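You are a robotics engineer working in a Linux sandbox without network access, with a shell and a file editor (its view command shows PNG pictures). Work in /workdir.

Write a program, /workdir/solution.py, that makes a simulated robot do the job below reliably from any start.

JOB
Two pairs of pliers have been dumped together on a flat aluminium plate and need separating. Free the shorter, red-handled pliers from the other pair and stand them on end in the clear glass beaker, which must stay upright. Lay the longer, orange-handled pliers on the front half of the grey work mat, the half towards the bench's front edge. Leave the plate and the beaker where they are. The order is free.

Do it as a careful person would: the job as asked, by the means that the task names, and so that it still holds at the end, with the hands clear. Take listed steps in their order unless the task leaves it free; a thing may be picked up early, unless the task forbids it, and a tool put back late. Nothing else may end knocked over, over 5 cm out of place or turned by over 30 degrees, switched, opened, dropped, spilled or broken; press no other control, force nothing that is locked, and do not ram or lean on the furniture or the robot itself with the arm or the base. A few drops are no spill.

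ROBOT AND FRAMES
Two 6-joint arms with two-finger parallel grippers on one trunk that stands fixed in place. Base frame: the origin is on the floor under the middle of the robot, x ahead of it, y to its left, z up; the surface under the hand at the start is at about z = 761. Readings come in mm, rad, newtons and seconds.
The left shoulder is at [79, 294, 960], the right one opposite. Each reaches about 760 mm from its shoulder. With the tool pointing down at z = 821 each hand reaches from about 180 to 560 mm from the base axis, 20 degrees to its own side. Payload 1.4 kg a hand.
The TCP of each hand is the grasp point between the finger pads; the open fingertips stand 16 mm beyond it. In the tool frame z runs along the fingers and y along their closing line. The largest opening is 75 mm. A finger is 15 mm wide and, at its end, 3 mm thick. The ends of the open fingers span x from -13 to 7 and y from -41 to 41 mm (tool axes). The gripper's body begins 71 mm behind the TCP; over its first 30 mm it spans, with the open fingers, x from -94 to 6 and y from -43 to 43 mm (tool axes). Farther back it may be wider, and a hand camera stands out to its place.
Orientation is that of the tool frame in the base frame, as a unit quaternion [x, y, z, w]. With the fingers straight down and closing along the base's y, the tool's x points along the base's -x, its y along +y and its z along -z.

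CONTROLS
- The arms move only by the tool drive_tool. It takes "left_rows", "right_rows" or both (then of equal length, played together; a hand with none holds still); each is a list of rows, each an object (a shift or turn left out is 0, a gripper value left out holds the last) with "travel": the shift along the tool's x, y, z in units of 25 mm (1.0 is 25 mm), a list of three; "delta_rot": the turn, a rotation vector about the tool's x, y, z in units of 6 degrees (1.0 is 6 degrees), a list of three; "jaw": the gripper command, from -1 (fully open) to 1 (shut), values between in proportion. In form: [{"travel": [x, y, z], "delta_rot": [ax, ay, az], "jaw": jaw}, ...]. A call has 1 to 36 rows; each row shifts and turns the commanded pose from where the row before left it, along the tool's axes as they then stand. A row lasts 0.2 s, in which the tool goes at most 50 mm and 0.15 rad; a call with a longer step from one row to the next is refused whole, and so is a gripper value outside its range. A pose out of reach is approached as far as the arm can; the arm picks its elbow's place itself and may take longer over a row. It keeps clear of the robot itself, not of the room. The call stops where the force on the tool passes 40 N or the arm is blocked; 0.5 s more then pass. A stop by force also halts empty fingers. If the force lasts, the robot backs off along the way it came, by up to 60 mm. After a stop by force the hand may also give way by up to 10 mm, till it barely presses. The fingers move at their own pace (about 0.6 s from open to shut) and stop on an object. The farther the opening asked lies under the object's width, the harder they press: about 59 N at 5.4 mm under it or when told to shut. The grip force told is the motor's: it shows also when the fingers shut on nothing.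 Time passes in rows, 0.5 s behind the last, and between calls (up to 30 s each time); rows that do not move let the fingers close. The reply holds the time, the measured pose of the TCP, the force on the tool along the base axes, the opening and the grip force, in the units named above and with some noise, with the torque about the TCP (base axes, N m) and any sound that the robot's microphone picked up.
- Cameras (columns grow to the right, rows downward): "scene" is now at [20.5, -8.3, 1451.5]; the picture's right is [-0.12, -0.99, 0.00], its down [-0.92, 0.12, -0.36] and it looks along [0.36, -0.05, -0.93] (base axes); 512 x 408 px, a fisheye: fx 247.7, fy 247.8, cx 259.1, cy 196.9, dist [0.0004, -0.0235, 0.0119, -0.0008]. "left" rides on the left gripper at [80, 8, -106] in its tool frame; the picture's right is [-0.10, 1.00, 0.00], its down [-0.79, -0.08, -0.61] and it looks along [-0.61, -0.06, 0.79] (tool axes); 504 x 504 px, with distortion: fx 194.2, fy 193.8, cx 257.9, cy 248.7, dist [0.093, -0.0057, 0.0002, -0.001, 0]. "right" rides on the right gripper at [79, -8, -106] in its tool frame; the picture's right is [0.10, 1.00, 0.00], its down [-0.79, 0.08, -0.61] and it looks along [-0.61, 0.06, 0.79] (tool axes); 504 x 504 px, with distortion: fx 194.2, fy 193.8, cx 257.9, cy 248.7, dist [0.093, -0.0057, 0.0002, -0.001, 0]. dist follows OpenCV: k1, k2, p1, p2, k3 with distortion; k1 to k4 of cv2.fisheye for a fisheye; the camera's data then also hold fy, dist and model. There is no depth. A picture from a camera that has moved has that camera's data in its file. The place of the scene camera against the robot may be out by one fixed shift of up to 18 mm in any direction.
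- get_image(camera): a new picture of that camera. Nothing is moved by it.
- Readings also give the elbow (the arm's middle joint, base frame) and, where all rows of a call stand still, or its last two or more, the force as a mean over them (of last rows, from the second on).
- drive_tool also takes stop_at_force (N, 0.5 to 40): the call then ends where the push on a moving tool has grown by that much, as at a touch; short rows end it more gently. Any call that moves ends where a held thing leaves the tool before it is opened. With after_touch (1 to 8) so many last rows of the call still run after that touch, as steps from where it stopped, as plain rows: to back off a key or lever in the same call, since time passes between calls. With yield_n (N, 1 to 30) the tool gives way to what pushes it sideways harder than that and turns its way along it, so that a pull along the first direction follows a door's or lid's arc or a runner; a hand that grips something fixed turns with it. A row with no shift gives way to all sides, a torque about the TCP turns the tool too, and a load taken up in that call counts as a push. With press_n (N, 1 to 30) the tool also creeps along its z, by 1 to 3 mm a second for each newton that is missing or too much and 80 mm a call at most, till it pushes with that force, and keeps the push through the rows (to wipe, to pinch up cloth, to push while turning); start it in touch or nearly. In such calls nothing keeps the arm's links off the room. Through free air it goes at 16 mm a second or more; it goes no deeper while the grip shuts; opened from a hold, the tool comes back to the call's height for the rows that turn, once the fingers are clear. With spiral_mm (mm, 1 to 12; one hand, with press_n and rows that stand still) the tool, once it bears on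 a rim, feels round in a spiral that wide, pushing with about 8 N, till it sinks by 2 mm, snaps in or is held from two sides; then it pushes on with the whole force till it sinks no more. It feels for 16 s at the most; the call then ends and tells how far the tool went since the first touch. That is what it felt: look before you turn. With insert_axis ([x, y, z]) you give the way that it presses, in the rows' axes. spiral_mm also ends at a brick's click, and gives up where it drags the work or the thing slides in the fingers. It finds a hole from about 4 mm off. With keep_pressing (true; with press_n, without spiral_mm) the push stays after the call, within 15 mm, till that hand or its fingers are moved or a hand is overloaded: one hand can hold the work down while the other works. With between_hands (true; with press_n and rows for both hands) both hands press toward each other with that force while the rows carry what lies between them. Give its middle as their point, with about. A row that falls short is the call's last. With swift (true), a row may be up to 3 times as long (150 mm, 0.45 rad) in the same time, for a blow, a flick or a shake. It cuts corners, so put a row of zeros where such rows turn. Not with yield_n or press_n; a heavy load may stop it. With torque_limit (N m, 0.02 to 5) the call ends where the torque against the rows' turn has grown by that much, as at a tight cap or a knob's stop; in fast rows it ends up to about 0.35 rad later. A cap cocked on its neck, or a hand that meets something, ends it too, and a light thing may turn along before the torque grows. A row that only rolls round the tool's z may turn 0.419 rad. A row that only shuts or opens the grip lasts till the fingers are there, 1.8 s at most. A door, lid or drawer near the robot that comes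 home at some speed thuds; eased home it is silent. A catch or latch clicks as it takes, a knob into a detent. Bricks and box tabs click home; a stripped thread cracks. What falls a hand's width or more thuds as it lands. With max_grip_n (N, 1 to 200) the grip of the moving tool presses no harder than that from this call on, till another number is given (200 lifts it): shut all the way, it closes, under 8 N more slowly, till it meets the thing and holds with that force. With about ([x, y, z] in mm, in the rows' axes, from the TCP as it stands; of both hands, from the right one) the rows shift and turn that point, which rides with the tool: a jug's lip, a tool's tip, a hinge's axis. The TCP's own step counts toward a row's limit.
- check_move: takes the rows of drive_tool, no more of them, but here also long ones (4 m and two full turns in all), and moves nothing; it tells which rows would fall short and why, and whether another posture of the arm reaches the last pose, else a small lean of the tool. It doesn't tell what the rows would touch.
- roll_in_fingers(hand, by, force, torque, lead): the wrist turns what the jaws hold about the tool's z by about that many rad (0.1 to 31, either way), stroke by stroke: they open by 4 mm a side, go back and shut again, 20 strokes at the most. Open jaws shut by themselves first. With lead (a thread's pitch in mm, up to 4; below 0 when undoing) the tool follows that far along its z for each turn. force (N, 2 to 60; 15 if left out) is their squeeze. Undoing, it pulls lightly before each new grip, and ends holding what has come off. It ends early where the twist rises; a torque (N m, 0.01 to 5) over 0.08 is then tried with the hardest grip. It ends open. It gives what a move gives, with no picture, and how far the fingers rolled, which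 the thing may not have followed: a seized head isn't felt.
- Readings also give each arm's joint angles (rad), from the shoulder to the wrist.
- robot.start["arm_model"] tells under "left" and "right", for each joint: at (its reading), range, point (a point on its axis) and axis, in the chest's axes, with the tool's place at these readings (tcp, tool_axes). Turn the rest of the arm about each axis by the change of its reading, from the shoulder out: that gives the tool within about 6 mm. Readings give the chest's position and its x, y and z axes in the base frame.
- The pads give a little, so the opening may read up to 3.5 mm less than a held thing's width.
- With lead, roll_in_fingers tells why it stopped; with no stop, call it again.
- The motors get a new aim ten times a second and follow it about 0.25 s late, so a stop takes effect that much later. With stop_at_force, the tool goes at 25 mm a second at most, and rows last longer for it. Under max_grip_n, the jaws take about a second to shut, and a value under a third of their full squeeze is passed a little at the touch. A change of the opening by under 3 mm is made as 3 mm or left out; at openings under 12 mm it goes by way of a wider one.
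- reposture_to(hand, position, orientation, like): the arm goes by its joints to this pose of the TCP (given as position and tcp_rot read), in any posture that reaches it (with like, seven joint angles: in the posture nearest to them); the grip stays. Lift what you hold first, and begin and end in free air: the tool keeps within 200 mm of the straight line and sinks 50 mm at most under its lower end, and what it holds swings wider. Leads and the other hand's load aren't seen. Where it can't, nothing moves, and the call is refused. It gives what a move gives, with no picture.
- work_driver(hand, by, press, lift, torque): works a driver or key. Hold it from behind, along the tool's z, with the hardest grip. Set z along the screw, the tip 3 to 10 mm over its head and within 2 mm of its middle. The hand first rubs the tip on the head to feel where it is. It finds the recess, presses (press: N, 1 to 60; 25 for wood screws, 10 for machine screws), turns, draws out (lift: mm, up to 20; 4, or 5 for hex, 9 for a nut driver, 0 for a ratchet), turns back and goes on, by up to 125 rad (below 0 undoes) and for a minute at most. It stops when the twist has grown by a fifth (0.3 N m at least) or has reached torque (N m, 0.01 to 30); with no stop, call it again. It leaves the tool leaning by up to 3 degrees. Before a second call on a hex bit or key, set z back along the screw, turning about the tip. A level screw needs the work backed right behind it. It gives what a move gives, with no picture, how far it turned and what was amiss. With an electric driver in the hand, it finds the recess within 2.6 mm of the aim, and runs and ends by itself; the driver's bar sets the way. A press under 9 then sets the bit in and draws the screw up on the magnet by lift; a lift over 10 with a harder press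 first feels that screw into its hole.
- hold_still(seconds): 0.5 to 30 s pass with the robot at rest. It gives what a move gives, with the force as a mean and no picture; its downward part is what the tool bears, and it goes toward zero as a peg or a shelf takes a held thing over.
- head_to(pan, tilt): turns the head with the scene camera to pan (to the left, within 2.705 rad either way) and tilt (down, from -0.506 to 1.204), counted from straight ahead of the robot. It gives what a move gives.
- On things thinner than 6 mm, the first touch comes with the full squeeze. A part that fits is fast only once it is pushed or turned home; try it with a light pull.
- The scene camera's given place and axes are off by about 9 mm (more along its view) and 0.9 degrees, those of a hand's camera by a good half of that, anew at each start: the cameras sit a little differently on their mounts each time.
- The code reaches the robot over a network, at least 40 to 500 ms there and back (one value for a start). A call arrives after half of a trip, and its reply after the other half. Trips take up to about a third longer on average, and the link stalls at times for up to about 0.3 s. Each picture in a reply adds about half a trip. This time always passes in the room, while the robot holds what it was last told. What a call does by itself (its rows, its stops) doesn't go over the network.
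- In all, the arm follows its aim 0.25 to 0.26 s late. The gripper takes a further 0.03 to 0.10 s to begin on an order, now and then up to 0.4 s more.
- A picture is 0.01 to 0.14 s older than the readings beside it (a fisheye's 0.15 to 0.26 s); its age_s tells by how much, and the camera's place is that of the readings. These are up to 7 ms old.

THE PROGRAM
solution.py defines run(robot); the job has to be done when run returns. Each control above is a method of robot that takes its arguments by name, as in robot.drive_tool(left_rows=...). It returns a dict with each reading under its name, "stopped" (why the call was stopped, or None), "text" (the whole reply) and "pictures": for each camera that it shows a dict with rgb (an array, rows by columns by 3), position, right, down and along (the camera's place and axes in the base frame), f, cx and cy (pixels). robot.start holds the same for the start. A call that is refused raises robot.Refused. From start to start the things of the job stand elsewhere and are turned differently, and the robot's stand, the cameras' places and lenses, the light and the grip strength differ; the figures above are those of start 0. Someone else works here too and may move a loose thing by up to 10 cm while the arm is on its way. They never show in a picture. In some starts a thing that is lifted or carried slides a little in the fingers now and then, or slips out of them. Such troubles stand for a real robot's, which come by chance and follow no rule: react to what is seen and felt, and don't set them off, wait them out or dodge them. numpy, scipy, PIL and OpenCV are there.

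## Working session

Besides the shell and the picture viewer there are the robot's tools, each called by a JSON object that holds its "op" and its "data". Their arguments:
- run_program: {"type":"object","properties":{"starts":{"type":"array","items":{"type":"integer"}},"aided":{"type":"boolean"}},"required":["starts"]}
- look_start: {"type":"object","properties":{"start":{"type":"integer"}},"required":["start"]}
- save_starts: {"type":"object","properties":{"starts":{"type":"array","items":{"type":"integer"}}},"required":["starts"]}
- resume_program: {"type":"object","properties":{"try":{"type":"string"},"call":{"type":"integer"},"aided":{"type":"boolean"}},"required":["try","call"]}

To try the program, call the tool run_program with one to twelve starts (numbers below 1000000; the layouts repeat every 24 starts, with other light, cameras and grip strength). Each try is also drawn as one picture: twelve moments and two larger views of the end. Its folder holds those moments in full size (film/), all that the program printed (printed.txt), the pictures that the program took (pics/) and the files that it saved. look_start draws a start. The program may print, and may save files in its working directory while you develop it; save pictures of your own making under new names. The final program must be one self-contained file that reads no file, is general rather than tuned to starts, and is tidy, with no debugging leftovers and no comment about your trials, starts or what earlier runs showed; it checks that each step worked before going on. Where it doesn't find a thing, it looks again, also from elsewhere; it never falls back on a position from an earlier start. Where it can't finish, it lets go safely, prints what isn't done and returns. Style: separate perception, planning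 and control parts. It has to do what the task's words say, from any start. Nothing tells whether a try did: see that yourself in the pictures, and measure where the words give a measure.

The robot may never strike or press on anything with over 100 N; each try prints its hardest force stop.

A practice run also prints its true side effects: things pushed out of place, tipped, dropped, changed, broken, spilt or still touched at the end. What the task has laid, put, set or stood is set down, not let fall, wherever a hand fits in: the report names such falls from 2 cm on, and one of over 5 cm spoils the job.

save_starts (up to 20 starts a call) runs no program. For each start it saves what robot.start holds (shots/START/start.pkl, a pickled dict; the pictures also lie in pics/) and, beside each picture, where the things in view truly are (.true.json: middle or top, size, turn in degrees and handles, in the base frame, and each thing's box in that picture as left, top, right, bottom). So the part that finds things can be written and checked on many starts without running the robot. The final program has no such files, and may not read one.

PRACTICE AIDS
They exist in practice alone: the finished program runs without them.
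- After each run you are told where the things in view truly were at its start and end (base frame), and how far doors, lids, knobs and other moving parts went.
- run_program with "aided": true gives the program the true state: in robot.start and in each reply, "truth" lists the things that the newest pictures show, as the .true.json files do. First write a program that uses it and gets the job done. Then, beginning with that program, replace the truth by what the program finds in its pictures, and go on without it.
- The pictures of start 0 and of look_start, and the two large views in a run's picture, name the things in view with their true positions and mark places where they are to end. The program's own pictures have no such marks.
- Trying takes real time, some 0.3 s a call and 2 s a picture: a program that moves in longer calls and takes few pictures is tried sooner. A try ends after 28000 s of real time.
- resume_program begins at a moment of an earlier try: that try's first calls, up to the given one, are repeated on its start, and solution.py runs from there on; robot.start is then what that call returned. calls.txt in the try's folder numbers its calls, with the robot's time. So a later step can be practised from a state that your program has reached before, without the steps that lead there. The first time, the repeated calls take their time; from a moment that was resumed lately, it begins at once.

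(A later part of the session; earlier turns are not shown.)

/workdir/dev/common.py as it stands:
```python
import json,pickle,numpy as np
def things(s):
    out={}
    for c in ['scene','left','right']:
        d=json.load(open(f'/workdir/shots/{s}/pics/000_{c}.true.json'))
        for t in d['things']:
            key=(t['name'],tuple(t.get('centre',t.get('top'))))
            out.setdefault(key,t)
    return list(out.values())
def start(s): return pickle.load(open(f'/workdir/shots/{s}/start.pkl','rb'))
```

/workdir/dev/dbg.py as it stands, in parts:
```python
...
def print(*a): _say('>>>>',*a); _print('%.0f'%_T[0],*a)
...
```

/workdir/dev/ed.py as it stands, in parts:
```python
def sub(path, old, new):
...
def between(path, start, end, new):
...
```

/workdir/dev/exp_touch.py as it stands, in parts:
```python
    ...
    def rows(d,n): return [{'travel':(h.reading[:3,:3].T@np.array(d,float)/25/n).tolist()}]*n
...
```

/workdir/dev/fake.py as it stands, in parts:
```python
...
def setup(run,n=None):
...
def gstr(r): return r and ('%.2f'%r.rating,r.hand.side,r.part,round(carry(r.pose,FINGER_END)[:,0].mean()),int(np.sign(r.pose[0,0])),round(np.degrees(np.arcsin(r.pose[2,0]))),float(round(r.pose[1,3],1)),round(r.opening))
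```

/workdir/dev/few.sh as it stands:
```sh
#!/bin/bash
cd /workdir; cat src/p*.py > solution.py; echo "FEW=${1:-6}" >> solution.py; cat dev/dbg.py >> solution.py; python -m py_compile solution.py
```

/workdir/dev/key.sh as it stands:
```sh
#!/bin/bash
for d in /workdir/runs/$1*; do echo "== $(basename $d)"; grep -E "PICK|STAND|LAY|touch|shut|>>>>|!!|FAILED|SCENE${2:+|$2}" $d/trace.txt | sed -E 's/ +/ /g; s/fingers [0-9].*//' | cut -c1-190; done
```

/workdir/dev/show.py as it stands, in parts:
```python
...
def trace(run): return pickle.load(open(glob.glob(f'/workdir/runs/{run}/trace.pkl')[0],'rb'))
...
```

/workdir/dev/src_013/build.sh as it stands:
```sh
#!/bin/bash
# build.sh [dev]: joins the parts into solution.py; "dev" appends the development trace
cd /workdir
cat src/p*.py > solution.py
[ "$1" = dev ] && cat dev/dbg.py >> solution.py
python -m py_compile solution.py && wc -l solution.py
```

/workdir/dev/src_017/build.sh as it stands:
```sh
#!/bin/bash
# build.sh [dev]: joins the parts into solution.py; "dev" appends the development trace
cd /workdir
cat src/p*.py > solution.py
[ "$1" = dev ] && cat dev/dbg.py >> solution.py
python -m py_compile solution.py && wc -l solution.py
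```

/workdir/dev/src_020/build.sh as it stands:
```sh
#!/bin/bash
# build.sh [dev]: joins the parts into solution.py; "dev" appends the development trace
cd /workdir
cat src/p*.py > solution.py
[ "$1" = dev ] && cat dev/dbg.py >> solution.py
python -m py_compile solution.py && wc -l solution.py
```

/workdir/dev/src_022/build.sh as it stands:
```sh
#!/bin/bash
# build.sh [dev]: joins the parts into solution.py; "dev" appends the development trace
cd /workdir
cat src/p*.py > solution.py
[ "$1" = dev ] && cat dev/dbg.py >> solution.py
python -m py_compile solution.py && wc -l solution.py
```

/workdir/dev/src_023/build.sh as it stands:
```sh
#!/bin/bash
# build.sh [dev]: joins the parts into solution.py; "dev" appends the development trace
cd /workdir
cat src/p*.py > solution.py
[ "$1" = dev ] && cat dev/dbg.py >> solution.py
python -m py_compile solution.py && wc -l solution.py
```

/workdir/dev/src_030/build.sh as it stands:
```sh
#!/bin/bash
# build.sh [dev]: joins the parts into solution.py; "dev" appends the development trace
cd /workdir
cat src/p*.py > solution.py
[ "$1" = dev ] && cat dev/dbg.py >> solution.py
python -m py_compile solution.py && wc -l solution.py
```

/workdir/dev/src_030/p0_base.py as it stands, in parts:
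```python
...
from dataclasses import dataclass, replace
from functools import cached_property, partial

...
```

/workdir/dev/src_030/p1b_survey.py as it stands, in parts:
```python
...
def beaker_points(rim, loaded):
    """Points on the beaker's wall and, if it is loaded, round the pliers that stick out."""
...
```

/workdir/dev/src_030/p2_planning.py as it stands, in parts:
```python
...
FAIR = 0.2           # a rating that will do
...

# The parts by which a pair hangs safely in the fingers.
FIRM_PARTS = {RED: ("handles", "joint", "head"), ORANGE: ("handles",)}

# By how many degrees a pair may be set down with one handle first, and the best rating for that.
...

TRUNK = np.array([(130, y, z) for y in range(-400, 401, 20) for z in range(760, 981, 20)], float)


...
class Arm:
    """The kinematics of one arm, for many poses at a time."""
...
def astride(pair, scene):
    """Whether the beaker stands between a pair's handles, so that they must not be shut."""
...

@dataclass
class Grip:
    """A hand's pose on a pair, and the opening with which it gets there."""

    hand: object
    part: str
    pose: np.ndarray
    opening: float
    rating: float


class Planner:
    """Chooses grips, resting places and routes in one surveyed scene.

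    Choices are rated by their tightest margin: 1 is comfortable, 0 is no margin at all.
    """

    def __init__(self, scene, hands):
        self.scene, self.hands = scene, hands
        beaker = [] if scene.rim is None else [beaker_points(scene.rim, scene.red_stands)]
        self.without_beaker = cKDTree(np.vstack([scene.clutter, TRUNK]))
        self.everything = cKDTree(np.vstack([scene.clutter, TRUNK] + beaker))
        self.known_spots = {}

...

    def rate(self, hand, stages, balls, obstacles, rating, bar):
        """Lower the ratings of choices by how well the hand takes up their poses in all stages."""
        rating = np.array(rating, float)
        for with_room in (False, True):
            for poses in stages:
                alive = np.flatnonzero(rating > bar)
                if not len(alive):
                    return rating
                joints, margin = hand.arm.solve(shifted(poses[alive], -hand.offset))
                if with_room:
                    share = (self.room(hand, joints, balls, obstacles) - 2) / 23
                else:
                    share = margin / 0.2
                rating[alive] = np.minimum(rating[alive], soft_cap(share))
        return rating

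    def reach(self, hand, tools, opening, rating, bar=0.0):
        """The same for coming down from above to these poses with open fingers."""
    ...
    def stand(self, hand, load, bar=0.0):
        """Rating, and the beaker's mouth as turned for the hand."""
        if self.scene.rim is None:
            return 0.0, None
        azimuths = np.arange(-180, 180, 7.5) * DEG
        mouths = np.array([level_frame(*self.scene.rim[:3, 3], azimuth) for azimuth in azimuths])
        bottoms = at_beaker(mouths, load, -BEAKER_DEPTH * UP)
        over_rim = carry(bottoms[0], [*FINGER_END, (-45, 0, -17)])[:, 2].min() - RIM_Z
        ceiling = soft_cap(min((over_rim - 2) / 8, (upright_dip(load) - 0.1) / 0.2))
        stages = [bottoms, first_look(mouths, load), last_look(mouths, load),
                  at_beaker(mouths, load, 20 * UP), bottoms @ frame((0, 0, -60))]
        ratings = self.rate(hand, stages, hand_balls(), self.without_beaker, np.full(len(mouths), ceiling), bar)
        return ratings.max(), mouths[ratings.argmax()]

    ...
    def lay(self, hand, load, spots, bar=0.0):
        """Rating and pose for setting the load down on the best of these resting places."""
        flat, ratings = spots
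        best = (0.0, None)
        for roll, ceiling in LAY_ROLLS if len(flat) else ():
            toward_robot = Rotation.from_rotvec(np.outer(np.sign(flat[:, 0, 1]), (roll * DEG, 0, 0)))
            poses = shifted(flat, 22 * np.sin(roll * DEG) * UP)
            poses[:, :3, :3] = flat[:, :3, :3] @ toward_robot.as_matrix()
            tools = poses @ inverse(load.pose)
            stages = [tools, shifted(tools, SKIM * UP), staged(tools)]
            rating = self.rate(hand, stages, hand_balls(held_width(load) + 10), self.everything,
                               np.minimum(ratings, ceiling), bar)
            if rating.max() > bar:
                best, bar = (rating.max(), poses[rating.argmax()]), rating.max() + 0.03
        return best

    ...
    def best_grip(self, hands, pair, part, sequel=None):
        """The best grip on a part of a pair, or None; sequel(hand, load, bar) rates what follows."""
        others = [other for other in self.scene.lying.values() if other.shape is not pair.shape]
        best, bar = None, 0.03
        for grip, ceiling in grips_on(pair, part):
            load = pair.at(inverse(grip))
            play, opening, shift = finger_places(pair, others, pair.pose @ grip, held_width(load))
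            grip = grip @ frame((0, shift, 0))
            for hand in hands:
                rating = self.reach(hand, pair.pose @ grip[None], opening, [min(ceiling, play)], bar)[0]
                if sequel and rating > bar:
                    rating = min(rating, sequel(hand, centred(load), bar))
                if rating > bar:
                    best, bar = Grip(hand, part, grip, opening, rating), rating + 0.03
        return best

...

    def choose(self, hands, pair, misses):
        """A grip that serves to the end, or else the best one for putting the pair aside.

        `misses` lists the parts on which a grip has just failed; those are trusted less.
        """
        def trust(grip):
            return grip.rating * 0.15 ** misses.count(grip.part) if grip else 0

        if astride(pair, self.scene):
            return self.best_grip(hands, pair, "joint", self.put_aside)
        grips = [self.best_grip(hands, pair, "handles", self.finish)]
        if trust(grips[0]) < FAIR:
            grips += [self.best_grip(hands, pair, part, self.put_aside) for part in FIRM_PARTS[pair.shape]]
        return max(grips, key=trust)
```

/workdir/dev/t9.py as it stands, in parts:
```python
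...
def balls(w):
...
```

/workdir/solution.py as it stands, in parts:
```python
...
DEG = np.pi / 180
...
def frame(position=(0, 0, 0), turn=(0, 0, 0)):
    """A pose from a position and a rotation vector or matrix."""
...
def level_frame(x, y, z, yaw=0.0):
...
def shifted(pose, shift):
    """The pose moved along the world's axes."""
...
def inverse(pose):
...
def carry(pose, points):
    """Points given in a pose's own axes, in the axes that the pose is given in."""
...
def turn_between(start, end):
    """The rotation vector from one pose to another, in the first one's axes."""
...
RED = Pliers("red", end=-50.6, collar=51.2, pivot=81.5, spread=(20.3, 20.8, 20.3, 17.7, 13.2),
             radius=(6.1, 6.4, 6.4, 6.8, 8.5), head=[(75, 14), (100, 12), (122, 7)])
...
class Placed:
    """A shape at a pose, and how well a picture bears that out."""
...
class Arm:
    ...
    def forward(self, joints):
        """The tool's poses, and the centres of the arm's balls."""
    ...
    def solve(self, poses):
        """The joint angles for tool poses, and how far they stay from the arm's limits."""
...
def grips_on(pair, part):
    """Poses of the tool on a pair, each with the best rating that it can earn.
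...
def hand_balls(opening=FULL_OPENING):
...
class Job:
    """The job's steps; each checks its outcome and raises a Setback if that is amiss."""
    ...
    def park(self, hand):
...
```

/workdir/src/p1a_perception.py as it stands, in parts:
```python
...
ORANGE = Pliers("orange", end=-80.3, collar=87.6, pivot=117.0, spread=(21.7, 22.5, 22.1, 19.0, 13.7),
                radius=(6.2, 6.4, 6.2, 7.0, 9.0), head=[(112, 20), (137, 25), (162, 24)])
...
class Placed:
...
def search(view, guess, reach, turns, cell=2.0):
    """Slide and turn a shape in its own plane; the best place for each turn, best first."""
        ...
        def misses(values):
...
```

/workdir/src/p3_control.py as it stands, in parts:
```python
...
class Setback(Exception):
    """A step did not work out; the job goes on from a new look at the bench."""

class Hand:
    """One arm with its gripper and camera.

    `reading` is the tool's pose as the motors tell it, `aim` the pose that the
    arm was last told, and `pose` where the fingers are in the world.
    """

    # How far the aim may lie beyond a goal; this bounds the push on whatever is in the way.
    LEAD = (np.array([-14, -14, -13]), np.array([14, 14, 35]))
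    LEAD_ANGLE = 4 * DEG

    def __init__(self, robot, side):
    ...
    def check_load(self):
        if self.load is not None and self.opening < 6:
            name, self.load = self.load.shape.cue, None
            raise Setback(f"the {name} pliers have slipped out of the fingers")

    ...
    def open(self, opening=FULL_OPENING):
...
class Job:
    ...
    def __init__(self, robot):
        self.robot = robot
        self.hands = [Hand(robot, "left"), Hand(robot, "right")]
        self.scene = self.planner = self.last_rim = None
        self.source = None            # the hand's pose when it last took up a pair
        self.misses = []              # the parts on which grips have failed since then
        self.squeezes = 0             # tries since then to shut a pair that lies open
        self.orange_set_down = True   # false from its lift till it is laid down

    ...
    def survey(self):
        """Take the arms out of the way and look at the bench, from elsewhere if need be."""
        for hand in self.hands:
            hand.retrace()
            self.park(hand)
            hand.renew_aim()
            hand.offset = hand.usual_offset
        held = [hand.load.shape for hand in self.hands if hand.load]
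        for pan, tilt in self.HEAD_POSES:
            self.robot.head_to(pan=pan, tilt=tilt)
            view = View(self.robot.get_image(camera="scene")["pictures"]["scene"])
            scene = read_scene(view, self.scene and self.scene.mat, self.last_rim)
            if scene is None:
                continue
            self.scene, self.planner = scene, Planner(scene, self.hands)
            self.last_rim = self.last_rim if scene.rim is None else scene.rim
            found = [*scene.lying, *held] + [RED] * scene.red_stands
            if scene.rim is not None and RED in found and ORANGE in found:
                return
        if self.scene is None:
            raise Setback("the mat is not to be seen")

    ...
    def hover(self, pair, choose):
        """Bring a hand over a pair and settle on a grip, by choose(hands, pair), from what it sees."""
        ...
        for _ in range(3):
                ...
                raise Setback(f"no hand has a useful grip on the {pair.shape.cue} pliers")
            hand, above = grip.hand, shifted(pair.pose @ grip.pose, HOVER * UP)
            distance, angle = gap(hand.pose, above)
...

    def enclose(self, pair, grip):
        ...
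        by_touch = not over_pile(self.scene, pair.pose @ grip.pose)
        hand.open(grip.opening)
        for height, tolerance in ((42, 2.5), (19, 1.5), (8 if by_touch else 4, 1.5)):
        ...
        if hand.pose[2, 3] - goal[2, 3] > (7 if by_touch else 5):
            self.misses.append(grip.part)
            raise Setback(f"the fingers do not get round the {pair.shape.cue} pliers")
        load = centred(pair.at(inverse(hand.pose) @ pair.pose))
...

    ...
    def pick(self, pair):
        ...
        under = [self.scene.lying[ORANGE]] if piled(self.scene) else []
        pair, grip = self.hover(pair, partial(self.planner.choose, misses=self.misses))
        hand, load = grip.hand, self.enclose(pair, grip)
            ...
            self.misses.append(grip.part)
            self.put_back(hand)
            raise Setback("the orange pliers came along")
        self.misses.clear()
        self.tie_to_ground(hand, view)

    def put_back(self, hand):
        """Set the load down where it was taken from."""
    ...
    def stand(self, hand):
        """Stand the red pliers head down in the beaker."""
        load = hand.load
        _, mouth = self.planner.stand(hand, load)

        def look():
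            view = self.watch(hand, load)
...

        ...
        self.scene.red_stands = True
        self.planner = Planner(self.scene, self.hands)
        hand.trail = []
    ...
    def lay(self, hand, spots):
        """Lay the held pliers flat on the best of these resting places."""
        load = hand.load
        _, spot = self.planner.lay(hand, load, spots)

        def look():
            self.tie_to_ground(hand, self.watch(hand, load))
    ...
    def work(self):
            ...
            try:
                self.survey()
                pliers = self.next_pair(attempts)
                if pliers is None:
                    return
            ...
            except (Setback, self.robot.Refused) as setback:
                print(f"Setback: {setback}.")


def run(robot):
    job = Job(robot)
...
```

```bash
cd /workdir/dev; python - <<'E'
import pickle,numpy as np
R=pickle.load(open('t74.pkl','rb'))
for x in R:
    if x[0]=='scene' and x[3] and (x[4][0][2] or x[4][1][2] or x[4][1][0]<55): print(x[1:3],[(r[0],r[2] and r[2][0]) for r in x[4]],end='; ')
    if x[0]=='scene' and x[1:3]==('032_start63',8): print('\n63:',[(r[1][0],np.degrees(np.arctan2(r[1][1][1,0],r[1][1][0,0])).round()) for r in x[4]])
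E
```

```text
('031_start52', 14) [(84, 66), (85, 64)]; ('031_start52', 24) [(83, 65), (83, 65)]; ('031_start56', 14) [(93, 62), (89, 62)]; ('031_start56', 25) [(85, 61), (86, 61)]; ('031_start57', 15) [(43, None), (50, None)]; ('031_start58', 14) [(80, None), (82, 56)]; ('031_start58', 24) [(78, None), (81, 57)]; ('031_start59', 14) [(85, 58), (85, 58)]; ('031_start59', 24) [(88, 58), (90, 58)]; ('032_start61', 14) [(84, 60), (87, 58)]; ('032_start61', 24) [(86, 59), (86, 56)]; ('032_start62', 14) [(86, 60), (84, 60)]; ('032_start62', 24) [(86, 60), (83, 60)]; 
63: [(68, np.float64(91.0)), (83, np.float64(-90.0))]
('032_start70', 14) [(38, None), (38, None)]; ('032_start70', 17) [(38, None), (38, None)]; 
```

```bash
cd /workdir
cat > dev/exp_body.py <<'E'


import pickle
def run(robot):
    job=Job(robot); rng=np.random.default_rng(1); out=[]
    for hand in job.hands: job.park(hand)
    grips=[g for part in('handles','head') for g,_ in grips_on(Placed(RED,frame()),part)]
    for hand in job.hands:
        n=0
        while n<220:
            pose=level_frame(rng.uniform(190,380),rng.uniform(-420,420),rng.choice([769,769,790,870]),rng.uniform(-np.pi,np.pi))@grips[rng.integers(len(grips))]
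            far=shifted(pose,(70,0,100))
            q,m=hand.arm.solve(np.array([hand.aim,far,pose]))
            if m[1:].min()<0.1: continue
            c=hand.arm.forward(q[2:])[1][0]; b=carry(pose,hand_balls()[:,:3])
            if min((c[3:,0]-hand.arm.radii[3:]).min(),(b[:,0]-hand_balls()[:,3]).min())>190: continue
            qs=np.vstack([np.linspace(q[0],q[1],13)[1:],np.linspace(q[1],q[2],25)[1:]])
            P=hand.arm.forward(qs)[0]; rows=[]; last=hand.aim
            for p in P:
                rows.append({"travel":(carry(inverse(last),p[:3,3])/25).tolist(),"delta_rot":(turn_between(last,p)/(6*DEG)).tolist()}); last=p
            try: r=robot.check_move(**{hand.side+'_rows':rows})
            except robot.Refused as e: print(e); n+=1; continue
            out.append((hand.side,qs,r['text'])); n+=1
    pickle.dump((robot.start,out),open('body.pkl','wb'))
E
src/build.sh; cat dev/exp_body.py >> solution.py
```

```text
1709 solution.py
```

{"op": "run_program", "data": {"starts": [0], "aided": true}}

```text
start 0: the program ran to its end; ended at 118 s after 442 calls; force stops 0; side effects: none; picture: runs/033_start0/film.png
truly, at the start (base frame, mm): pliers middle [320.0, 85.0, 789.0], turned -91.0 degrees; water pump pliers middle [320.0, 79.0, 777.0], turned -90.0 degrees; grey work mat top [530.0, 215.0, 762.0], turned -90.0 degrees; big fan flashlight button middle [490.0, 238.0, 910.0], slid to -0.0 (shut 0.0, open 1.0); big fan flashlight middle [523.0, 228.0, 882.0], turned 73.0 degrees; aluminium cooling plate middle [320.0, 80.0, 765.0], turned -90.0 degrees; lab beaker middle [350.0, -191.0, 808.0], turned -6.0 degrees; big fan flashlight tail cap middle [524.0, 228.0, 772.0], turned 73.0 degrees; nail brush middle [460.0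, -135.0, 778.0], turned -85.0 degrees; cotton swab middle [495.0, -45.0, 764.0], turned -10.0 degrees; battery pack middle [520.0, 475.0, 816.0], turned 60.0 degrees; led board middle [550.0, -35.0, 764.0], turned -90.0 degrees; solder spool middle [491.0, -246.0, 782.0], turned -60.0 degrees; solder spool middle [673.0, 109.0, 783.0], turned -113.0 degrees; cotton swab middle [546.0, -122.0, 763.0], turned -3.0 degrees; cotton swab middle [542.0, -144.0, 763.0], turned 4.0 degrees
truly, at the end (base frame, mm): pliers middle [320.0, 85.0, 789.0], turned -91.0 degrees; beaker top [352.0, -191.0, 765.0], turned -6.0 degrees; water pump pliers middle [320.0, 79.0, 777.0], turned -90.0 degrees; grey work mat top [530.0, 215.0, 762.0], turned -90.0 degrees; big fan flashlight button middle [490.0, 238.0, 910.0], slid to -0.0 (shut 0.0, open 1.0); big fan flashlight middle [523.0, 228.0, 882.0], turned 73.0 degrees; lab beaker middle [350.0, -191.0, 808.0], turned -6.0 degrees; battery pack middle [520.0, 475.0, 816.0], turned 60.0 degrees; battery cell middle [482.0, 556.0, 799.0], turned -90.0 degrees; soldering iron cord middle [493.0, -450.0, 767.0]; alcohol bottle cap middle [475.0, -685.0, 894.0], turned -80.0 degrees; cell rack middle [465.0, 590.0, 776.0], turned -90.0 degrees; solder spool middle [491.0, -246.0, 782.0], turned -60.0 degrees; soldering iron middle [594.0, -330.0, 807.0], turned 0.0 degrees; alcohol bottle middle [475.0, -685.0, 830.0], turned -80.0 degrees; big fan flashlight tail cap middle [524.0, 228.0, 772.0], turned 73.0 degrees
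truly, parts that move: big fan flashlight button slides from 0 (shut) to 1 (open) mm: -0 at the start, -0 to -0 on the way, -0 at the end; solder station heat dial turns from -120 (shut) to 120 (open) degrees: -120 at the start, -120 to -120 on the way, -120 at the end; charger go key slides from 0 (shut) to 2 (open) mm: -0 at the start, -0 to -0 on the way, -0 at the end
```

```bash
cd /workdir; src/build.sh; cd dev; cat > t75.py <<'E'
from load import *
import re
from collections import Counter
st,out=pickle.load(open('/workdir/runs/033_start0/body.pkl','rb'))
print(len(out)); 
for s,q,t in out[:400:60]: print(s,t[:420].replace('\n',' | '))
print(Counter(re.sub(r'[-\d.]+','N',m) for _,_,t in out for m in re.findall(r'row \d+: ([^;)]*)',t)).most_common(8))
E
python t75.py
```

```text
1709 solution.py
440
left every row is in reach
left every row is in reach
left every row is in reach
left every row is in reach
right every row is in reach
right right hand would fall short: row 27, 28, 29, 30, 31, 32, 33, 34, 35, 36 (row 27: the arm would meet the robot's body; short by 5.0 mm and 0.0 rad; no clear posture reaches the last pose from here; it does with the tool turned by [-0.175, 0.489, 0.07] rad about the base axes)
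right every row is in reach
[("the arm would meet the robot's body", 179)]
```

```bash
cd /workdir/dev; cat > t75.py <<'E'
from load import *
import re
st,out=pickle.load(open('/workdir/runs/033_start0/body.pkl','rb'))
arms={s:Arm(st,s) for s in('left','right')}
HB=hand_balls(); D=[]
for s,q,t in out:
    m=re.search(r'\(row (\d+): .*?short by ([\d.]+)',t); first=int(m[1]) if m else 37
    P,c=arms[s].forward(q)
    C=np.concatenate([HB[:,:3]@np.swapaxes(P[:,:3,:3],1,2)+P[:,None,:3,3],c],1)
    if m and first>13: D.append((s,1,C[first-1],P[first-1],q[first-1])); D.append((s,0,C[first-2],P[first-2],q[first-2]))
    elif not m: D.append((s,0,C[-1],P[-1],q[-1]))
rad=np.r_[HB[:,3],arms['left'].radii]; pickle.dump((D,rad),open('t75.pkl','wb'))
tree=cKDTree(TRUNK)
room=np.array([(tree.query(d[2])[0]-rad).min() for d in D]); y=np.array([d[1] for d in D])
print('room at first meeting',np.percentile(room[y==1],[0,10,25,50,75,90,97,100])); print('room when free',np.percentile(room[y==0],[0,10,25,50,75,90,100]))
import matplotlib; matplotlib.use('Agg'); import matplotlib.pyplot as plt
f,ax=plt.subplots(1,2,figsize=(13,6))
for d in D:
    C=d[2]; sg=1 if d[0]=='left' else -1; k=np.argmin((C[:,0]-rad)[:len(rad)-5].tolist()+[1e9,1e9,1e9]+list((C[:,0]-rad)[-2:]))
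    for a,j in zip(ax,(1,2)): a.plot(C[k,j]*(sg if j==1 else 1),C[k,0]-rad[k],'rx' if d[1] else 'g.',ms=4)
ax[0].set_xlabel('y (own side +)'); ax[1].set_xlabel('z'); plt.tight_layout(); plt.savefig('a.png',dpi=80)
E
python t75.py
```

```text
room at first meeting [-35.5 -12.2  -1.3  20.3  32.   37.4  41.4  50. ]
room when free [-33.8  -8.7   8.9  32.8  50.6  70.1 140.6]Traceback (most recent call last):
  File "/workdir/dev/t75.py", line 16, in <module>
    import matplotlib; matplotlib.use('Agg'); import matplotlib.pyplot as plt
    ^^^^^^^^^^^^^^^^^
ModuleNotFoundError: No module named 'matplotlib'
```

View /workdir/dev/a.png

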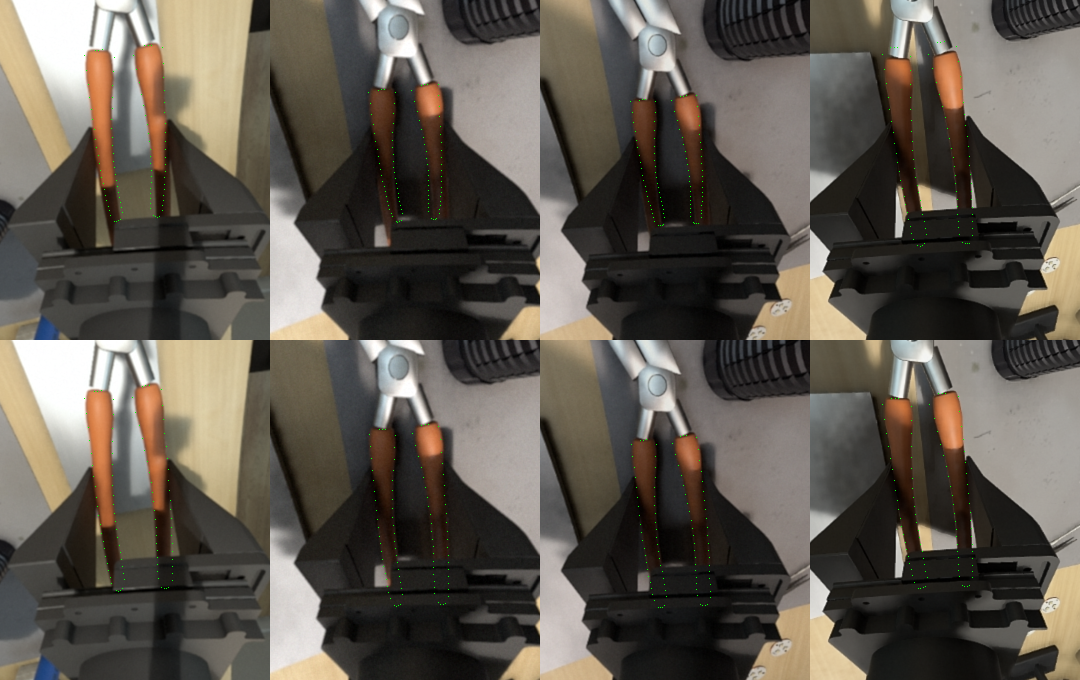

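```bash
cd /workdir/dev; cat > t76.py <<'E'
from load import *
from scipy.optimize import least_squares
D,rad=pickle.load(open('t75.pkl','rb'))
C=np.array([d[2] for d in D]); y=np.array([d[1] for d in D])
def box(p,C):
    x1,y1,z0,z1=p; d=np.stack([np.maximum(C[...,0]-x1,0),np.maximum(np.abs(C[...,1])-y1,0),np.maximum(np.maximum(C[...,2]-z1,z0-C[...,2]),0)],-1)
    return np.linalg.norm(d,axis=-1)-rad
def room(p): return np.min([box(p[4*i:4*i+4],C).min(1) for i in range(len(p)//4)],0)
def res(p): r=room(p); return np.where(y==1,r,np.minimum(r,0))
rng=np.random.default_rng(0)
for k in (1,2):
    best=min((least_squares(res,np.tile([150,200,700,950],k)+rng.normal(size=4*k)*np.tile([25,90,80,80],k),loss='soft_l1',f_scale=4) for _ in range(14)),key=lambda r:r.cost)
    r=room(best.x); print(k,best.x,round(best.cost),'meet',np.percentile(r[y==1],[0,3,10,50,90,97,100]),'free',np.percentile(r[y==0],[0,1,5,20]))
    B=np.min([box(best.x[4*i:4*i+4],C) for i in range(k)],0); print('  ball',np.bincount(B.argmin(1)[y==1]))
im=np.full((420,1300,3),255,np.uint8)
for c,m,b,d in zip(C,y,B,D):
    k=b.argmin(); p=c[k]; sg=1 if d[0]=='left' else -1
    if b[k]>40: continue
    col=(0,0,255) if m else (0,160,0); v=int(420-(p[0]-rad[k]-60)*2.5)
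    cv2.circle(im,(int(200+p[1]*sg),v),2,col,-1); cv2.circle(im,(int(800+(p[2]-800)*1.6),v),2,col,-1)
cv2.imwrite('a.png',im)
E
python t76.py
```

```text
1 [161.8 440.1 596.9 852.5] 3600 meet [-23.2 -20.4  -5.8   1.4   6.8  10.6  99.6] free [-19.7 -17.1  -2.7   3.6]
  ball [ 4  2 13  9  5 30  8  2 21 22  8 29  0  0  0  0  1  4  0  0 21]
2 [  -8.4  344.9  610.3 1131.2  162.   440.   698.9  851.6] 2729 meet [-22.3 -19.9  -5.2   1.2   6.9   8.5  28.7] free [-18.8 -16.3  -3.9   3.7]
  ball [ 4  2 13  9  5 30  6  4 21 19  7 29  0  0  0  0  1  4  0  0 20  0  1  3  0  0  0  1]
```

```bash
cd /workdir; python - <<'E'
exec(open('dev/ed.py').read())
p='src/p2_planning.py'
sub(p,'''TRUNK = np.array([(130, y, z) for y in range(-400, 401, 20) for z in range(760, 981, 20)], float)
''','''# The robot's own beam and chest, each by the x of its front and the z of its top.
TRUNK = np.array([(165.0, 853.0), (70.0, 1000.0)])
''')
sub(p,'''# The parts by which a pair hangs safely in the fingers.
FIRM_PARTS = {RED: ("handles", "joint", "head"), ORANGE: ("handles",)}
''','''# The parts by which a pair may be carried, and how firmly it hangs in the fingers by each.
FIRMNESS = {RED: {"handles": 1.0, "joint": 0.5, "head": 0.5}, ORANGE: {"handles": 1.0}}
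''')
sub(p,'''@dataclass
class Grip:
    """A hand's pose on a pair, and the opening with which it gets there."""

    hand: object
    part: str
    pose: np.ndarray
    opening: float
    rating: float
''','''@dataclass
class Attempt:
    """What a step does, in which way, and at which pose of the pliers or the beaker."""

    kind: str
    way: object
    pose: np.ndarray


@dataclass
class Grip:
    """A hand's pose on a pair, and the opening with which it gets there."""

    hand: object
    attempt: Attempt
    pose: np.ndarray
    opening: float
    rating: float
''')
between(p,'''    def __init__(self, scene, hands):''','''    def rate(self''','''    def __init__(self, scene, hands, misses):
        self.scene, self.hands, self.misses = scene, hands, misses
        beaker = [] if scene.rim is None else [beaker_points(scene.rim, scene.red_stands)]
        self.without_beaker = cKDTree(scene.clutter)
        self.everything = cKDTree(np.vstack([scene.clutter] + beaker))
        self.known_spots = {}

    def trust(self, kind, way, poses):
        """The best rating that is left to a step at each pose, given the like ones that have failed."""
        left = np.ones(len(poses))
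        for miss in self.misses:
            alike = ((np.linalg.norm(poses[:, :3, 3] - miss.pose[:3, 3], axis=1) < 15)
                     & (poses[:, :3, 0] @ miss.pose[:3, 0] > np.cos(8 * DEG)) & (miss.kind == kind))
            left[alike] *= 0.4 if miss.way == way else 0.7
        return np.where(left < 1, left, 2.0)

    def room(self, hand, joints, balls, obstacles, floor=-np.inf):
        """The least free space round the arm's and the tool's balls, per set of joint angles."""
        poses, on_arm = hand.arm.forward(joints)
        centres = balls[:, :3] @ np.swapaxes(poses[:, :3, :3], 1, 2) + poses[:, None, :3, 3]
        centres = np.concatenate([centres, on_arm], axis=1)
        from_trunk = np.linalg.norm(np.maximum(centres[..., None, ::2] - TRUNK, 0), axis=-1).min(-1)
        centres = centres + hand.offset
        from_things = np.minimum(obstacles.query(centres, distance_upper_bound=85)[0], 85)
        distance = np.min([from_trunk, from_things, centres[..., 2] - floor], axis=0)
        return (distance - np.r_[balls[:, 3], hand.arm.radii]).min(1)

''')
sub(p,'''        ratings = self.rate(hand, stages, hand_balls(), self.without_beaker, np.full(len(mouths), ceiling), bar)
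''','''        ratings = np.minimum(self.trust("stand", hand.side, mouths), ceiling)
        ratings = self.rate(hand, stages, hand_balls(), self.without_beaker, ratings, bar)
''')
sub(p,'''        flat, ratings = spots
        best''','''        flat, ratings = spots
        ratings = np.minimum(ratings, self.trust("lay", hand.side, flat))
        best''')
sub(p,'''            for hand in hands:
                rating = self.reach(hand, pair.pose @ grip[None], opening, [min(ceiling, play)], bar)[0]
''','''            for hand in hands:
                way = hand.side, grip[0, 0] > 0
                rating = np.minimum(self.trust(part, way, pair.pose[None]), min(ceiling, play))
                rating = self.reach(hand, pair.pose @ grip[None], opening, rating, bar)[0]
''')
sub(p,'''                    best, bar = Grip(hand, part, grip, opening, rating), rating + 0.03
''','''                    best = Grip(hand, Attempt(part, way, pair.pose), grip, opening, rating)
                    bar = rating + 0.03
''')
s=open(p).read(); i=s.index('    def choose(self')
open(p,'w').write(s[:i]+'''    def choose(self, hands, pair):
        """A grip that serves to the end, or else the best one for putting the pair aside."""
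        def worth(grip):
            return grip.rating * FIRMNESS[pair.shape][grip.attempt.kind] if grip else 0

        if astride(pair, self.scene):
            return self.best_grip(hands, pair, "joint", self.put_aside)
        grips = [self.best_grip(hands, pair, "handles", self.finish)]
        if worth(grips[0]) < FAIR:
            grips += [self.best_grip(hands, pair, part, self.put_aside) for part in FIRMNESS[pair.shape]]
        return max(grips, key=worth)


''')
p='src/p3_control.py'
sub(p,'''

class Hand:''','''

class Slip(Setback):
    """The load has left the fingers, which says nothing against the way that was chosen."""


class Hand:''')
sub(p,'raise Setback(f"the {name} pliers have slipped','raise Slip(f"the {name} pliers have slipped')
sub(p,'''        self.misses = []              # the parts on which grips have failed since then
        self.squeezes = 0             # tries since then''','''        self.attempt = None           # the step that is under way
        self.misses = []              # the steps that have failed
        self.squeezes = 0             # tries since the last pick''')
sub(p,'scene, Planner(scene, self.hands)','scene, Planner(scene, self.hands, self.misses)')
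sub(p,'Planner(self.scene, self.hands)','Planner(self.scene, self.hands, self.misses)')
sub(p,'''            hand, above = grip.hand, shifted''','''            self.attempt = grip.attempt
            hand, above = grip.hand, shifted''')
sub(p,'''            self.misses.append(grip.part)
            raise Setback(f"the fingers do not''','''            raise Setback(f"the fingers do not''')
sub(p,'partial(self.planner.choose, misses=self.misses)','self.planner.choose')
sub(p,'''            self.misses.append(grip.part)
            hand.open(grip.opening)''','''            hand.open(grip.opening)''')
sub(p,'''            self.misses.append(grip.part)
            self.put_back(hand)''','''            self.put_back(hand)''')
sub(p,'''        self.misses.clear()
''','')
sub(p,'''        _, mouth = self.planner.stand(hand, load)
''','''        _, mouth = self.planner.stand(hand, load)
        self.attempt = Attempt("stand", hand.side, mouth)
''')
sub(p,'''        _, spot = self.planner.lay(hand, load, spots)
''','''        _, spot = self.planner.lay(hand, load, spots)
        self.attempt = Attempt("lay", hand.side, spot)
''')
sub(p,'''            try:
                self.survey()
''','''            self.attempt = None
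            try:
                self.survey()
''')
sub(p,'''                print(f"Setback: {setback}.")
''','''                print(f"Setback: {setback}.")
                if self.attempt and not isinstance(setback, Slip):
                    self.misses.append(self.attempt)
''')
sub('src/p0_base.py','cached_property, partial','cached_property')
E
grep -n "partial\|\.part\b\|FIRM_PARTS\|TRUNK" src/*.py; tail -c 300 src/p2_planning.py | cat -A | tail -5; src/build.sh dev; cat dev/fake.py; cat dev/t59.py | head -30; cat dev/exp_late.py
```

```text
src/p2_planning.py:34:TRUNK = np.array([(165.0, 853.0), (70.0, 1000.0)])
src/p2_planning.py:317:        from_trunk = np.linalg.norm(np.maximum(centres[..., None, ::2] - TRUNK, 0), axis=-1).min(-1)
        if worth(grips[0]) < FAIR:$
            grips += [self.best_grip(hands, pair, part, self.put_aside) for part in FIRMNESS[pair.shape]]$
        return max(grips, key=worth)$
$
$
1820 solution.py
from show import *
from types import SimpleNamespace as NS
def setup(run,n=None):
    T=trace(run); L=T['log']; E=[e for e in L if e['kind']=='scene']; e=E[0] if n is None else [e for e in E if e['n']==n][0]
    sc=read_scene(View(e['pic'])); hands=[Hand(NS(start=T['start']),s) for s in('left','right')]
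    offs=[x['offset'] for x in L if x['kind']=='tie']
    for h in hands: h.offset=offs[0]
    return sc,hands
def gstr(r): return r and ('%.2f'%r.rating,r.hand.side,r.part,round(carry(r.pose,FINGER_END)[:,0].mean()),int(np.sign(r.pose[0,0])),round(np.degrees(np.arcsin(r.pose[2,0]))),float(round(r.pose[1,3],1)),round(r.opening))
# coverage: a pair lying anywhere on the front of the bench
from fake import *
import multiprocessing as mp, time
def one(run):
    sc,hands=setup(run); res=[]; rng=np.random.default_rng(int(run.split('start')[1])); orange=sc.lying[ORANGE]
    for shape in (RED,ORANGE):
        k=0
        while k<(24 if shape is RED else 12):
            if shape is RED: x,y=rng.uniform([200,-450],[sc.plate[0,3]+200,400]); sc.lying={ORANGE:orange}; sc.red_stands=False
            else: x,y=sc.plate[:2,3]+rng.uniform([-100,-120],[260,330]); sc.lying={}; sc.red_stands=True
            p=Placed(shape,level_frame(x,y,769,rng.uniform(-np.pi,np.pi))); P=Planner(sc,hands)
            if P.everything.query(p.footprint)[0].min()<7 or (shape is RED and overlap(orange,p)): continue
            k+=1; p.pose[2,3]=ground_under(p,sc.plate).max()+8; sc.lying[shape]=p; t=time.time()
            g=P.choose(hands,p,[]); fin=bool(g and P.finish(g.hand,centred(p.at(inverse(g.pose))))>.05)
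            res.append((run,shape.cue,x,y,yaw_of(p.pose)/DEG,g.rating if g else 0,fin,g and g.hand.side,time.time()-t,sc.plate[0,3]))
    return res
if __name__=='__main__':
    runs=['022_start%d'%s for s in (36,37,38,39,41,43,44,47)]
    with mp.Pool(4) as p: R=sum(p.map(one,runs),[])
    pickle.dump(R,open('cover.pkl','wb'))
    for c in('red','orange'):
        r=[x for x in R if x[1]==c]; a=np.array([x[5] for x in r]); print(c,len(r),'none %.2f weak(<.2) %.2f direct %.2f time %.1f max %.1f'%((a==0).mean(),(a<.2).mean(),np.mean([x[6] for x in r]),np.mean([x[8] for x in r]),max(x[8] for x in r)))
        if len(sys.argv)>1:
            for x in r:
                if x[5]==0: print('   ',x[0][-2:],'%.0f %.0f yaw %.0f'%x[2:5],'plate x %.0f'%x[9])

# ---- experiment: let go at a random moment of the carry ----
_left={RED:2,ORANGE:1}; _budget=[None]; _rng=[None]; _pick=Job.pick; _drive=Hand.drive
def _pick2(job,pair):
    _budget[0]=None; _pick(job,pair); h=job.holder
    if _rng[0] is None: _rng[0]=np.random.default_rng(int(abs(job.robot.start['left_position'][0])*10)+SEED)
    if _left[pair.shape] and job.planner.finish(h,h.load)>.05:
        _left[pair.shape]-=1; _budget[0]=int(_rng[0].uniform(5,62 if pair.shape is RED else 32))
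def _drive2(h,rows):
    if h.load is None or _budget[0] is None: return _drive(h,rows)
    if _budget[0]>=len(rows): _budget[0]-=len(rows); return _drive(h,rows)
    k=_budget[0]; _budget[0]=None; rows=[dict(r) for r in rows[:k+3]]; rows[k]['jaw']=-1.0
    _say('DROP',h.load.shape.cue,(h.pose@h.load.pose)[:3,3],k); h.load=None
    try: _drive(h,rows)
    finally:
        h.aim=h.reading; h.aim_in_doubt=True; h.renew_aim(); h.shut(); _say('DROP at',h.pose[:3,3])
    raise Setback('induced')
Job.pick=_pick2; Hand.drive=_drive2; Job.ATTEMPTS=9
SEED=1
```

```bash
cd /workdir/dev
sed -i 's/r\.part/r.attempt.kind/' fake.py; sed -i 's/Planner(sc,hands)/Planner(sc,hands,[])/; s/P.choose(hands,p,\[\])/P.choose(hands,p)/; s/overlap(orange,p)/over(orange,p).any()/; s/Pool(4)/Pool(2)/' t59.py
cat > t77.py <<'E'
from fake import *
import multiprocessing as mp
def one(s):
    run=('031' if s<60 else '032')+'_start%d'%s; sc,hands=setup(run); P=Planner(sc,hands,[]); g=P.choose(hands,sc.lying[RED])
    old=[l for l in open(f'/workdir/runs/{run}/trace.txt') if 'PICK red' in l][0].split(']')[1].strip()
    del sc.lying[RED]; sc.red_stands=True; o=Planner(sc,hands,[]).choose(hands,sc.lying[ORANGE])
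    return s,gstr(g)[:6],old[:27],gstr(o)[:6]
with mp.Pool(2) as p:
    for r in p.map(one,range(48,72)): print(*r)
E
python t77.py | tr -d "'" ; time python t59.py; grep -n "head_to" ../runs/032_start63/calls.txt | head -12 | cut -c1-60;  grep -n "head_to" ../runs/032_start63/calls.txt | sed -n 27,31p | cut -c1-60
```

```text
48 (1.01, left, handles, 12, 1, 25) (1.01, left, 12, 1, 25, (0.70, left, handles, 30, 1, 24)
49 (0.99, left, handles, 12, 1, 25) (0.77, left, 12, 1, 25, (0.57, left, handles, 30, -1, 0)
50 (1.01, left, handles, 12, 1, 25) (0.90, left, 12, 1, 25, (0.89, left, handles, 50, 1, 24)
51 (0.95, left, handles, 12, 1, 25) (0.90, left, 12, 1, 30, (0.83, left, handles, 50, 1, 12)
52 (0.88, left, handles, 12, 1, 30) (0.92, left, 12, 1, 30, (0.59, left, handles, 30, -1, 0)
53 (1.01, left, handles, 12, 1, 25) (0.95, left, 12, 1, 20, (0.78, left, handles, 30, 1, 12)
54 (1.01, left, handles, 12, 1, 25) (1.01, left, 12, 1, 25, (0.83, left, handles, 30, 1, 12)
55 (0.65, left, handles, 4, 1, 30) (0.85, left, 12, 1, 30, (0.75, right, handles, 50, 1, 0)
56 (0.90, left, handles, 4, 1, 30) (0.87, left, 12, 1, 30, (0.58, left, handles, 50, -1, 0)
57 (1.01, left, handles, 12, 1, 25) (0.99, left, 12, 1, 25, (0.80, left, handles, 50, 1, 12)
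58 (1.02, left, handles, 12, 1, 25) (1.00, left, 12, 1, 25, (0.83, left, handles, 30, 1, 12)
59 (1.00, left, handles, 12, 1, 25) (1.00, left, 12, 1, 25, (0.83, left, handles, 50, 1, 24)
60 (0.95, left, handles, 12, 1, 20) (0.80, left, 12, 1, 25, (0.80, left, handles, 30, 1, 12)
61 (1.00, left, handles, 12, 1, 30) (0.80, left, 12, 1, 25, (0.67, left, handles, 50, 1, 24)
62 (1.01, left, handles, 12, 1, 25) (0.93, left, 12, 1, 30, (0.68, left, handles, 50, -1, 0)
63 (0.95, left, handles, 12, 1, 30) (1.00, left, 12, 1, 25, (0.72, left, handles, 30, -1, 0)
64 (0.98, left, handles, 12, 1, 25) (0.73, left, 12, 1, 20, (0.58, left, handles, 8, 1, 12)
65 (0.93, left, handles, 12, 1, 25) (0.81, left, 12, 1, 20, (0.83, left, handles, 50, 1, 12)
66 (1.00, left, handles, 12, 1, 25) (0.86, left, 12, 1, 25, (0.83, left, handles, 30, 1, 12)
67 (1.00, left, handles, 12, 1, 25) (0.96, left, 12, 1, 25, (0.83, left, handles, 50, 1, 12)
68 (1.00, left, handles, 12, 1, 30) (0.92, left, 12, 1, 30, (0.58, left, handles, 30, -1, 0)
69 (1.00, left, handles, 12, 1, 25) (0.86, left, 12, 1, 25, (0.83, left, handles, 30, 1, 12)
70 (1.01, left, handles, 12, 1, 25) (0.83, left, 12, 1, 25, (0.66, left, handles, 30, 1, 24)
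71 (0.93, left, handles, 12, 1, 20) (0.77, left, 12, 1, 20, (0.60, left, handles, 8, 1, 12)
red 192 none 0.05 weak(<.2) 0.20 direct 0.51 time 2.4 max 10.8
orange 96 none 0.03 weak(<.2) 0.04 direct 0.97 time 1.7 max 5.0
3:3 7.9 s head_to
25:25 44.9 s head_to
54:54 101.9 s head_to
89:89 166.0 s head_to
105:105 196.0 s head_to
128:128 234.6 s head_to
182:182 307.4 s head_to
195:195 344.6 s head_to
223:223 385.1 s head_to
235:235 419.6 s head_to
245:245 451.7 s head_to
255:255 484.1 s head_to
424:424 986.8 s head_to
453:453 1038.1 s head_to
461:461 1066.2 s head_to
468:468 1090.4 s head_to
475:475 1115.5 s head_to
real	6m16.777s
user	7m59.767s
sys	0m0.750s
```

```bash
cd /workdir; dev/few.sh 12
```

```text
(no output)
```

{"op": "resume_program", "data": {"try": "032_start63", "call": 222}}

```text
start 63: the program ran to its end; ended at 776 s after 246 calls; force stops 0; side effects: none; picture: runs/034_start63/film.png
truly, at the start (base frame, mm): pliers middle [370.0, 35.0, 789.0], turned -91.0 degrees; water pump pliers middle [370.0, 29.0, 777.0], turned -90.0 degrees; grey work mat top [580.0, 165.0, 762.0], turned -90.0 degrees; lab beaker middle [355.0, -290.0, 808.0], turned -176.0 degrees; aluminium cooling plate middle [370.0, 30.0, 765.0], turned -90.0 degrees; battery cell middle [532.0, 506.0, 799.0], turned -90.0 degrees; nail brush middle [510.0, -185.0, 778.0], turned -85.0 degrees; cell rack middle [515.0, 540.0, 776.0], turned -90.0 degrees; battery pack middle [570.0, 425.0, 816.0], turned 60.0 degrees; cotton swab middle [545.0, -95.0, 764.0], turned -10.0 degrees; big fan flashlight cooling fan middle [537.0, 189.0, 940.0], turned to -0.0 degrees (shut 0.0, open 360.0); charger go key middle [606.0, 537.0, 797.0], slid to -0.0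 (shut 0.0, open 2.0); cotton swab middle [592.0, -194.0, 763.0], turned 4.0 degrees; cotton swab middle [596.0, -172.0, 763.0], turned -3.0 degrees; screw dish middle [515.0, 680.0, 770.0], turned -90.0 degrees; led board middle [600.0, -85.0, 764.0], turned -90.0 degrees
truly, at the end (base frame, mm): pliers middle [364.0, -281.0, 849.0], turned -88.0 degrees; water pump pliers middle [520.0, 286.0, 770.0], turned -93.0 degrees; grey work mat top [580.0, 165.0, 762.0], turned -90.0 degrees; lab beaker middle [355.0, -290.0, 808.0], turned -176.0 degrees; battery cell middle [532.0, 506.0, 799.0], turned -90.0 degrees; big fan flashlight button middle [540.0, 188.0, 910.0], slid to -0.0 (shut 0.0, open 1.0); battery pack middle [570.0, 425.0, 816.0], turned 60.0 degrees; cell rack middle [515.0, 540.0, 776.0], turned -90.0 degrees; battery cell middle [532.0, 574.0, 799.0], turned -20.0 degrees; solder spool middle [541.0, -296.0, 782.0], turned -60.0 degrees; soldering iron cord middle [543.0, -500.0, 767.0]; big fan flashlight middle [573.0, 178.0, 882.0], turned 73.0 degrees; nail brush middle [510.0, -185.0, 778.0], turned -85.0 degrees; soldering iron middle [644.0, -380.0, 807.0], turned 0.0 degrees; charger lid middle [638.0, 580.0, 871.0], turned to -0.0 degrees (shut 0.0, open 105.0)
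truly, parts that move: big fan flashlight cooling fan turns from 0 (shut) to 360 (open) degrees: -0 at the start, -0 to -0 on the way, -0 at the end; charger go key slides from 0 (shut) to 2 (open) mm: -0 at the start, -0 to -0 on the way, -0 at the end; fine tweezers arm turns from 0 (shut) to 2 (open) degrees: -0 at the start, -0 to -0 on the way, -0 at the end; charger lid turns from 0 (shut) to 105 (open) degrees: -0 at the start, -0 to -0 on the way, -0 at the end; big fan flashlight button slides from 0 (shut) to 1 (open) mm: -0 at the start, -0 to -0 on the way, -0 at the end; solder station heat dial turns from -120 (shut) to 120 (open) degrees: -120 at the start, -120 to -120 on the way, -120 at the end
507 Setback: the red pliers have slipped out of the fingers.
677 Setback: the orange pliers have slipped out of the fingers.
T 776
```

```bash
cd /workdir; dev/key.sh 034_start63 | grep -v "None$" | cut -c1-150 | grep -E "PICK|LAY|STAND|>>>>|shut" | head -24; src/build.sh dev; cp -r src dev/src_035
```

```text
387.2 PICK red ['handles', 'finish'] ('0.21', 'right', 4, 1, 12, 0.0, 74)
402.8 PICK red ['handles', 'finish'] ('0.12', 'right', 12, 1, 20, 0.0, 74)
402.8 PICK red ['handles', 'put_aside'] ('0.76', 'right', 12, -1, 12, 0.0, 75)
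402.8 PICK red ['joint', 'put_aside'] ('0.60', 'right', 82, -1, 0, 0.0, 57)
402.8 PICK red ['head', 'put_aside'] ('0.47', 'right', 96, -1, 0, 0.0, 55)
414.6 PICK red ['handles', 'finish'] ('0.06', 'right', 4, 1, 12, 0.0, 74)
414.6 PICK red ['handles', 'put_aside'] ('0.76', 'right', 12, -1, 12, 0.0, 75)
414.6 PICK red ['joint', 'put_aside'] ('0.60', 'right', 82, -1, 0, -0.0, 57)
414.6 PICK red ['head', 'put_aside'] ('0.52', 'right', 96, -1, 0, -0.0, 55)
430.6 shut 52.9 
434.8 LAY 0.93 (array([ 353., -156., 769.]), array([0., 0., 0.]))
465.4 PICK red ['handles', 'finish'] ('1.00', 'left', 12, 1, 25, 0.0, 75)
480.3 PICK red ['handles', 'finish'] ('1.00', 'left', 12, 1, 25, 0.0, 75)
502.4 shut 53.8 
506.8 >>>> Setback: the red pliers have slipped out of the fingers.
520.1 PICK red ['handles', 'finish'] ('0.91', 'left', 12, 1, 20, 0.0, 74)
536.9 PICK red ['handles', 'finish'] ('0.95', 'left', 12, 1, 20, 0.0, 74)
565.8 shut 53.6 
569.9 STAND 1.01 -75 dip 19
628.0 PICK orange ['handles', 'finish'] ('0.73', 'left', 30, -1, 0, 0.0, 74)
642.0 PICK orange ['handles', 'finish'] ('0.73', 'left', 30, -1, 0, 0.0, 74)
668.4 shut 55.0 
672.6 LAY 0.73 (array([515.4, 65.7, 775.7]), array([-87., 0., 15.]))
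677.4 >>>> Setback: the orange pliers have slipped out of the fingers.
1820 solution.py
```

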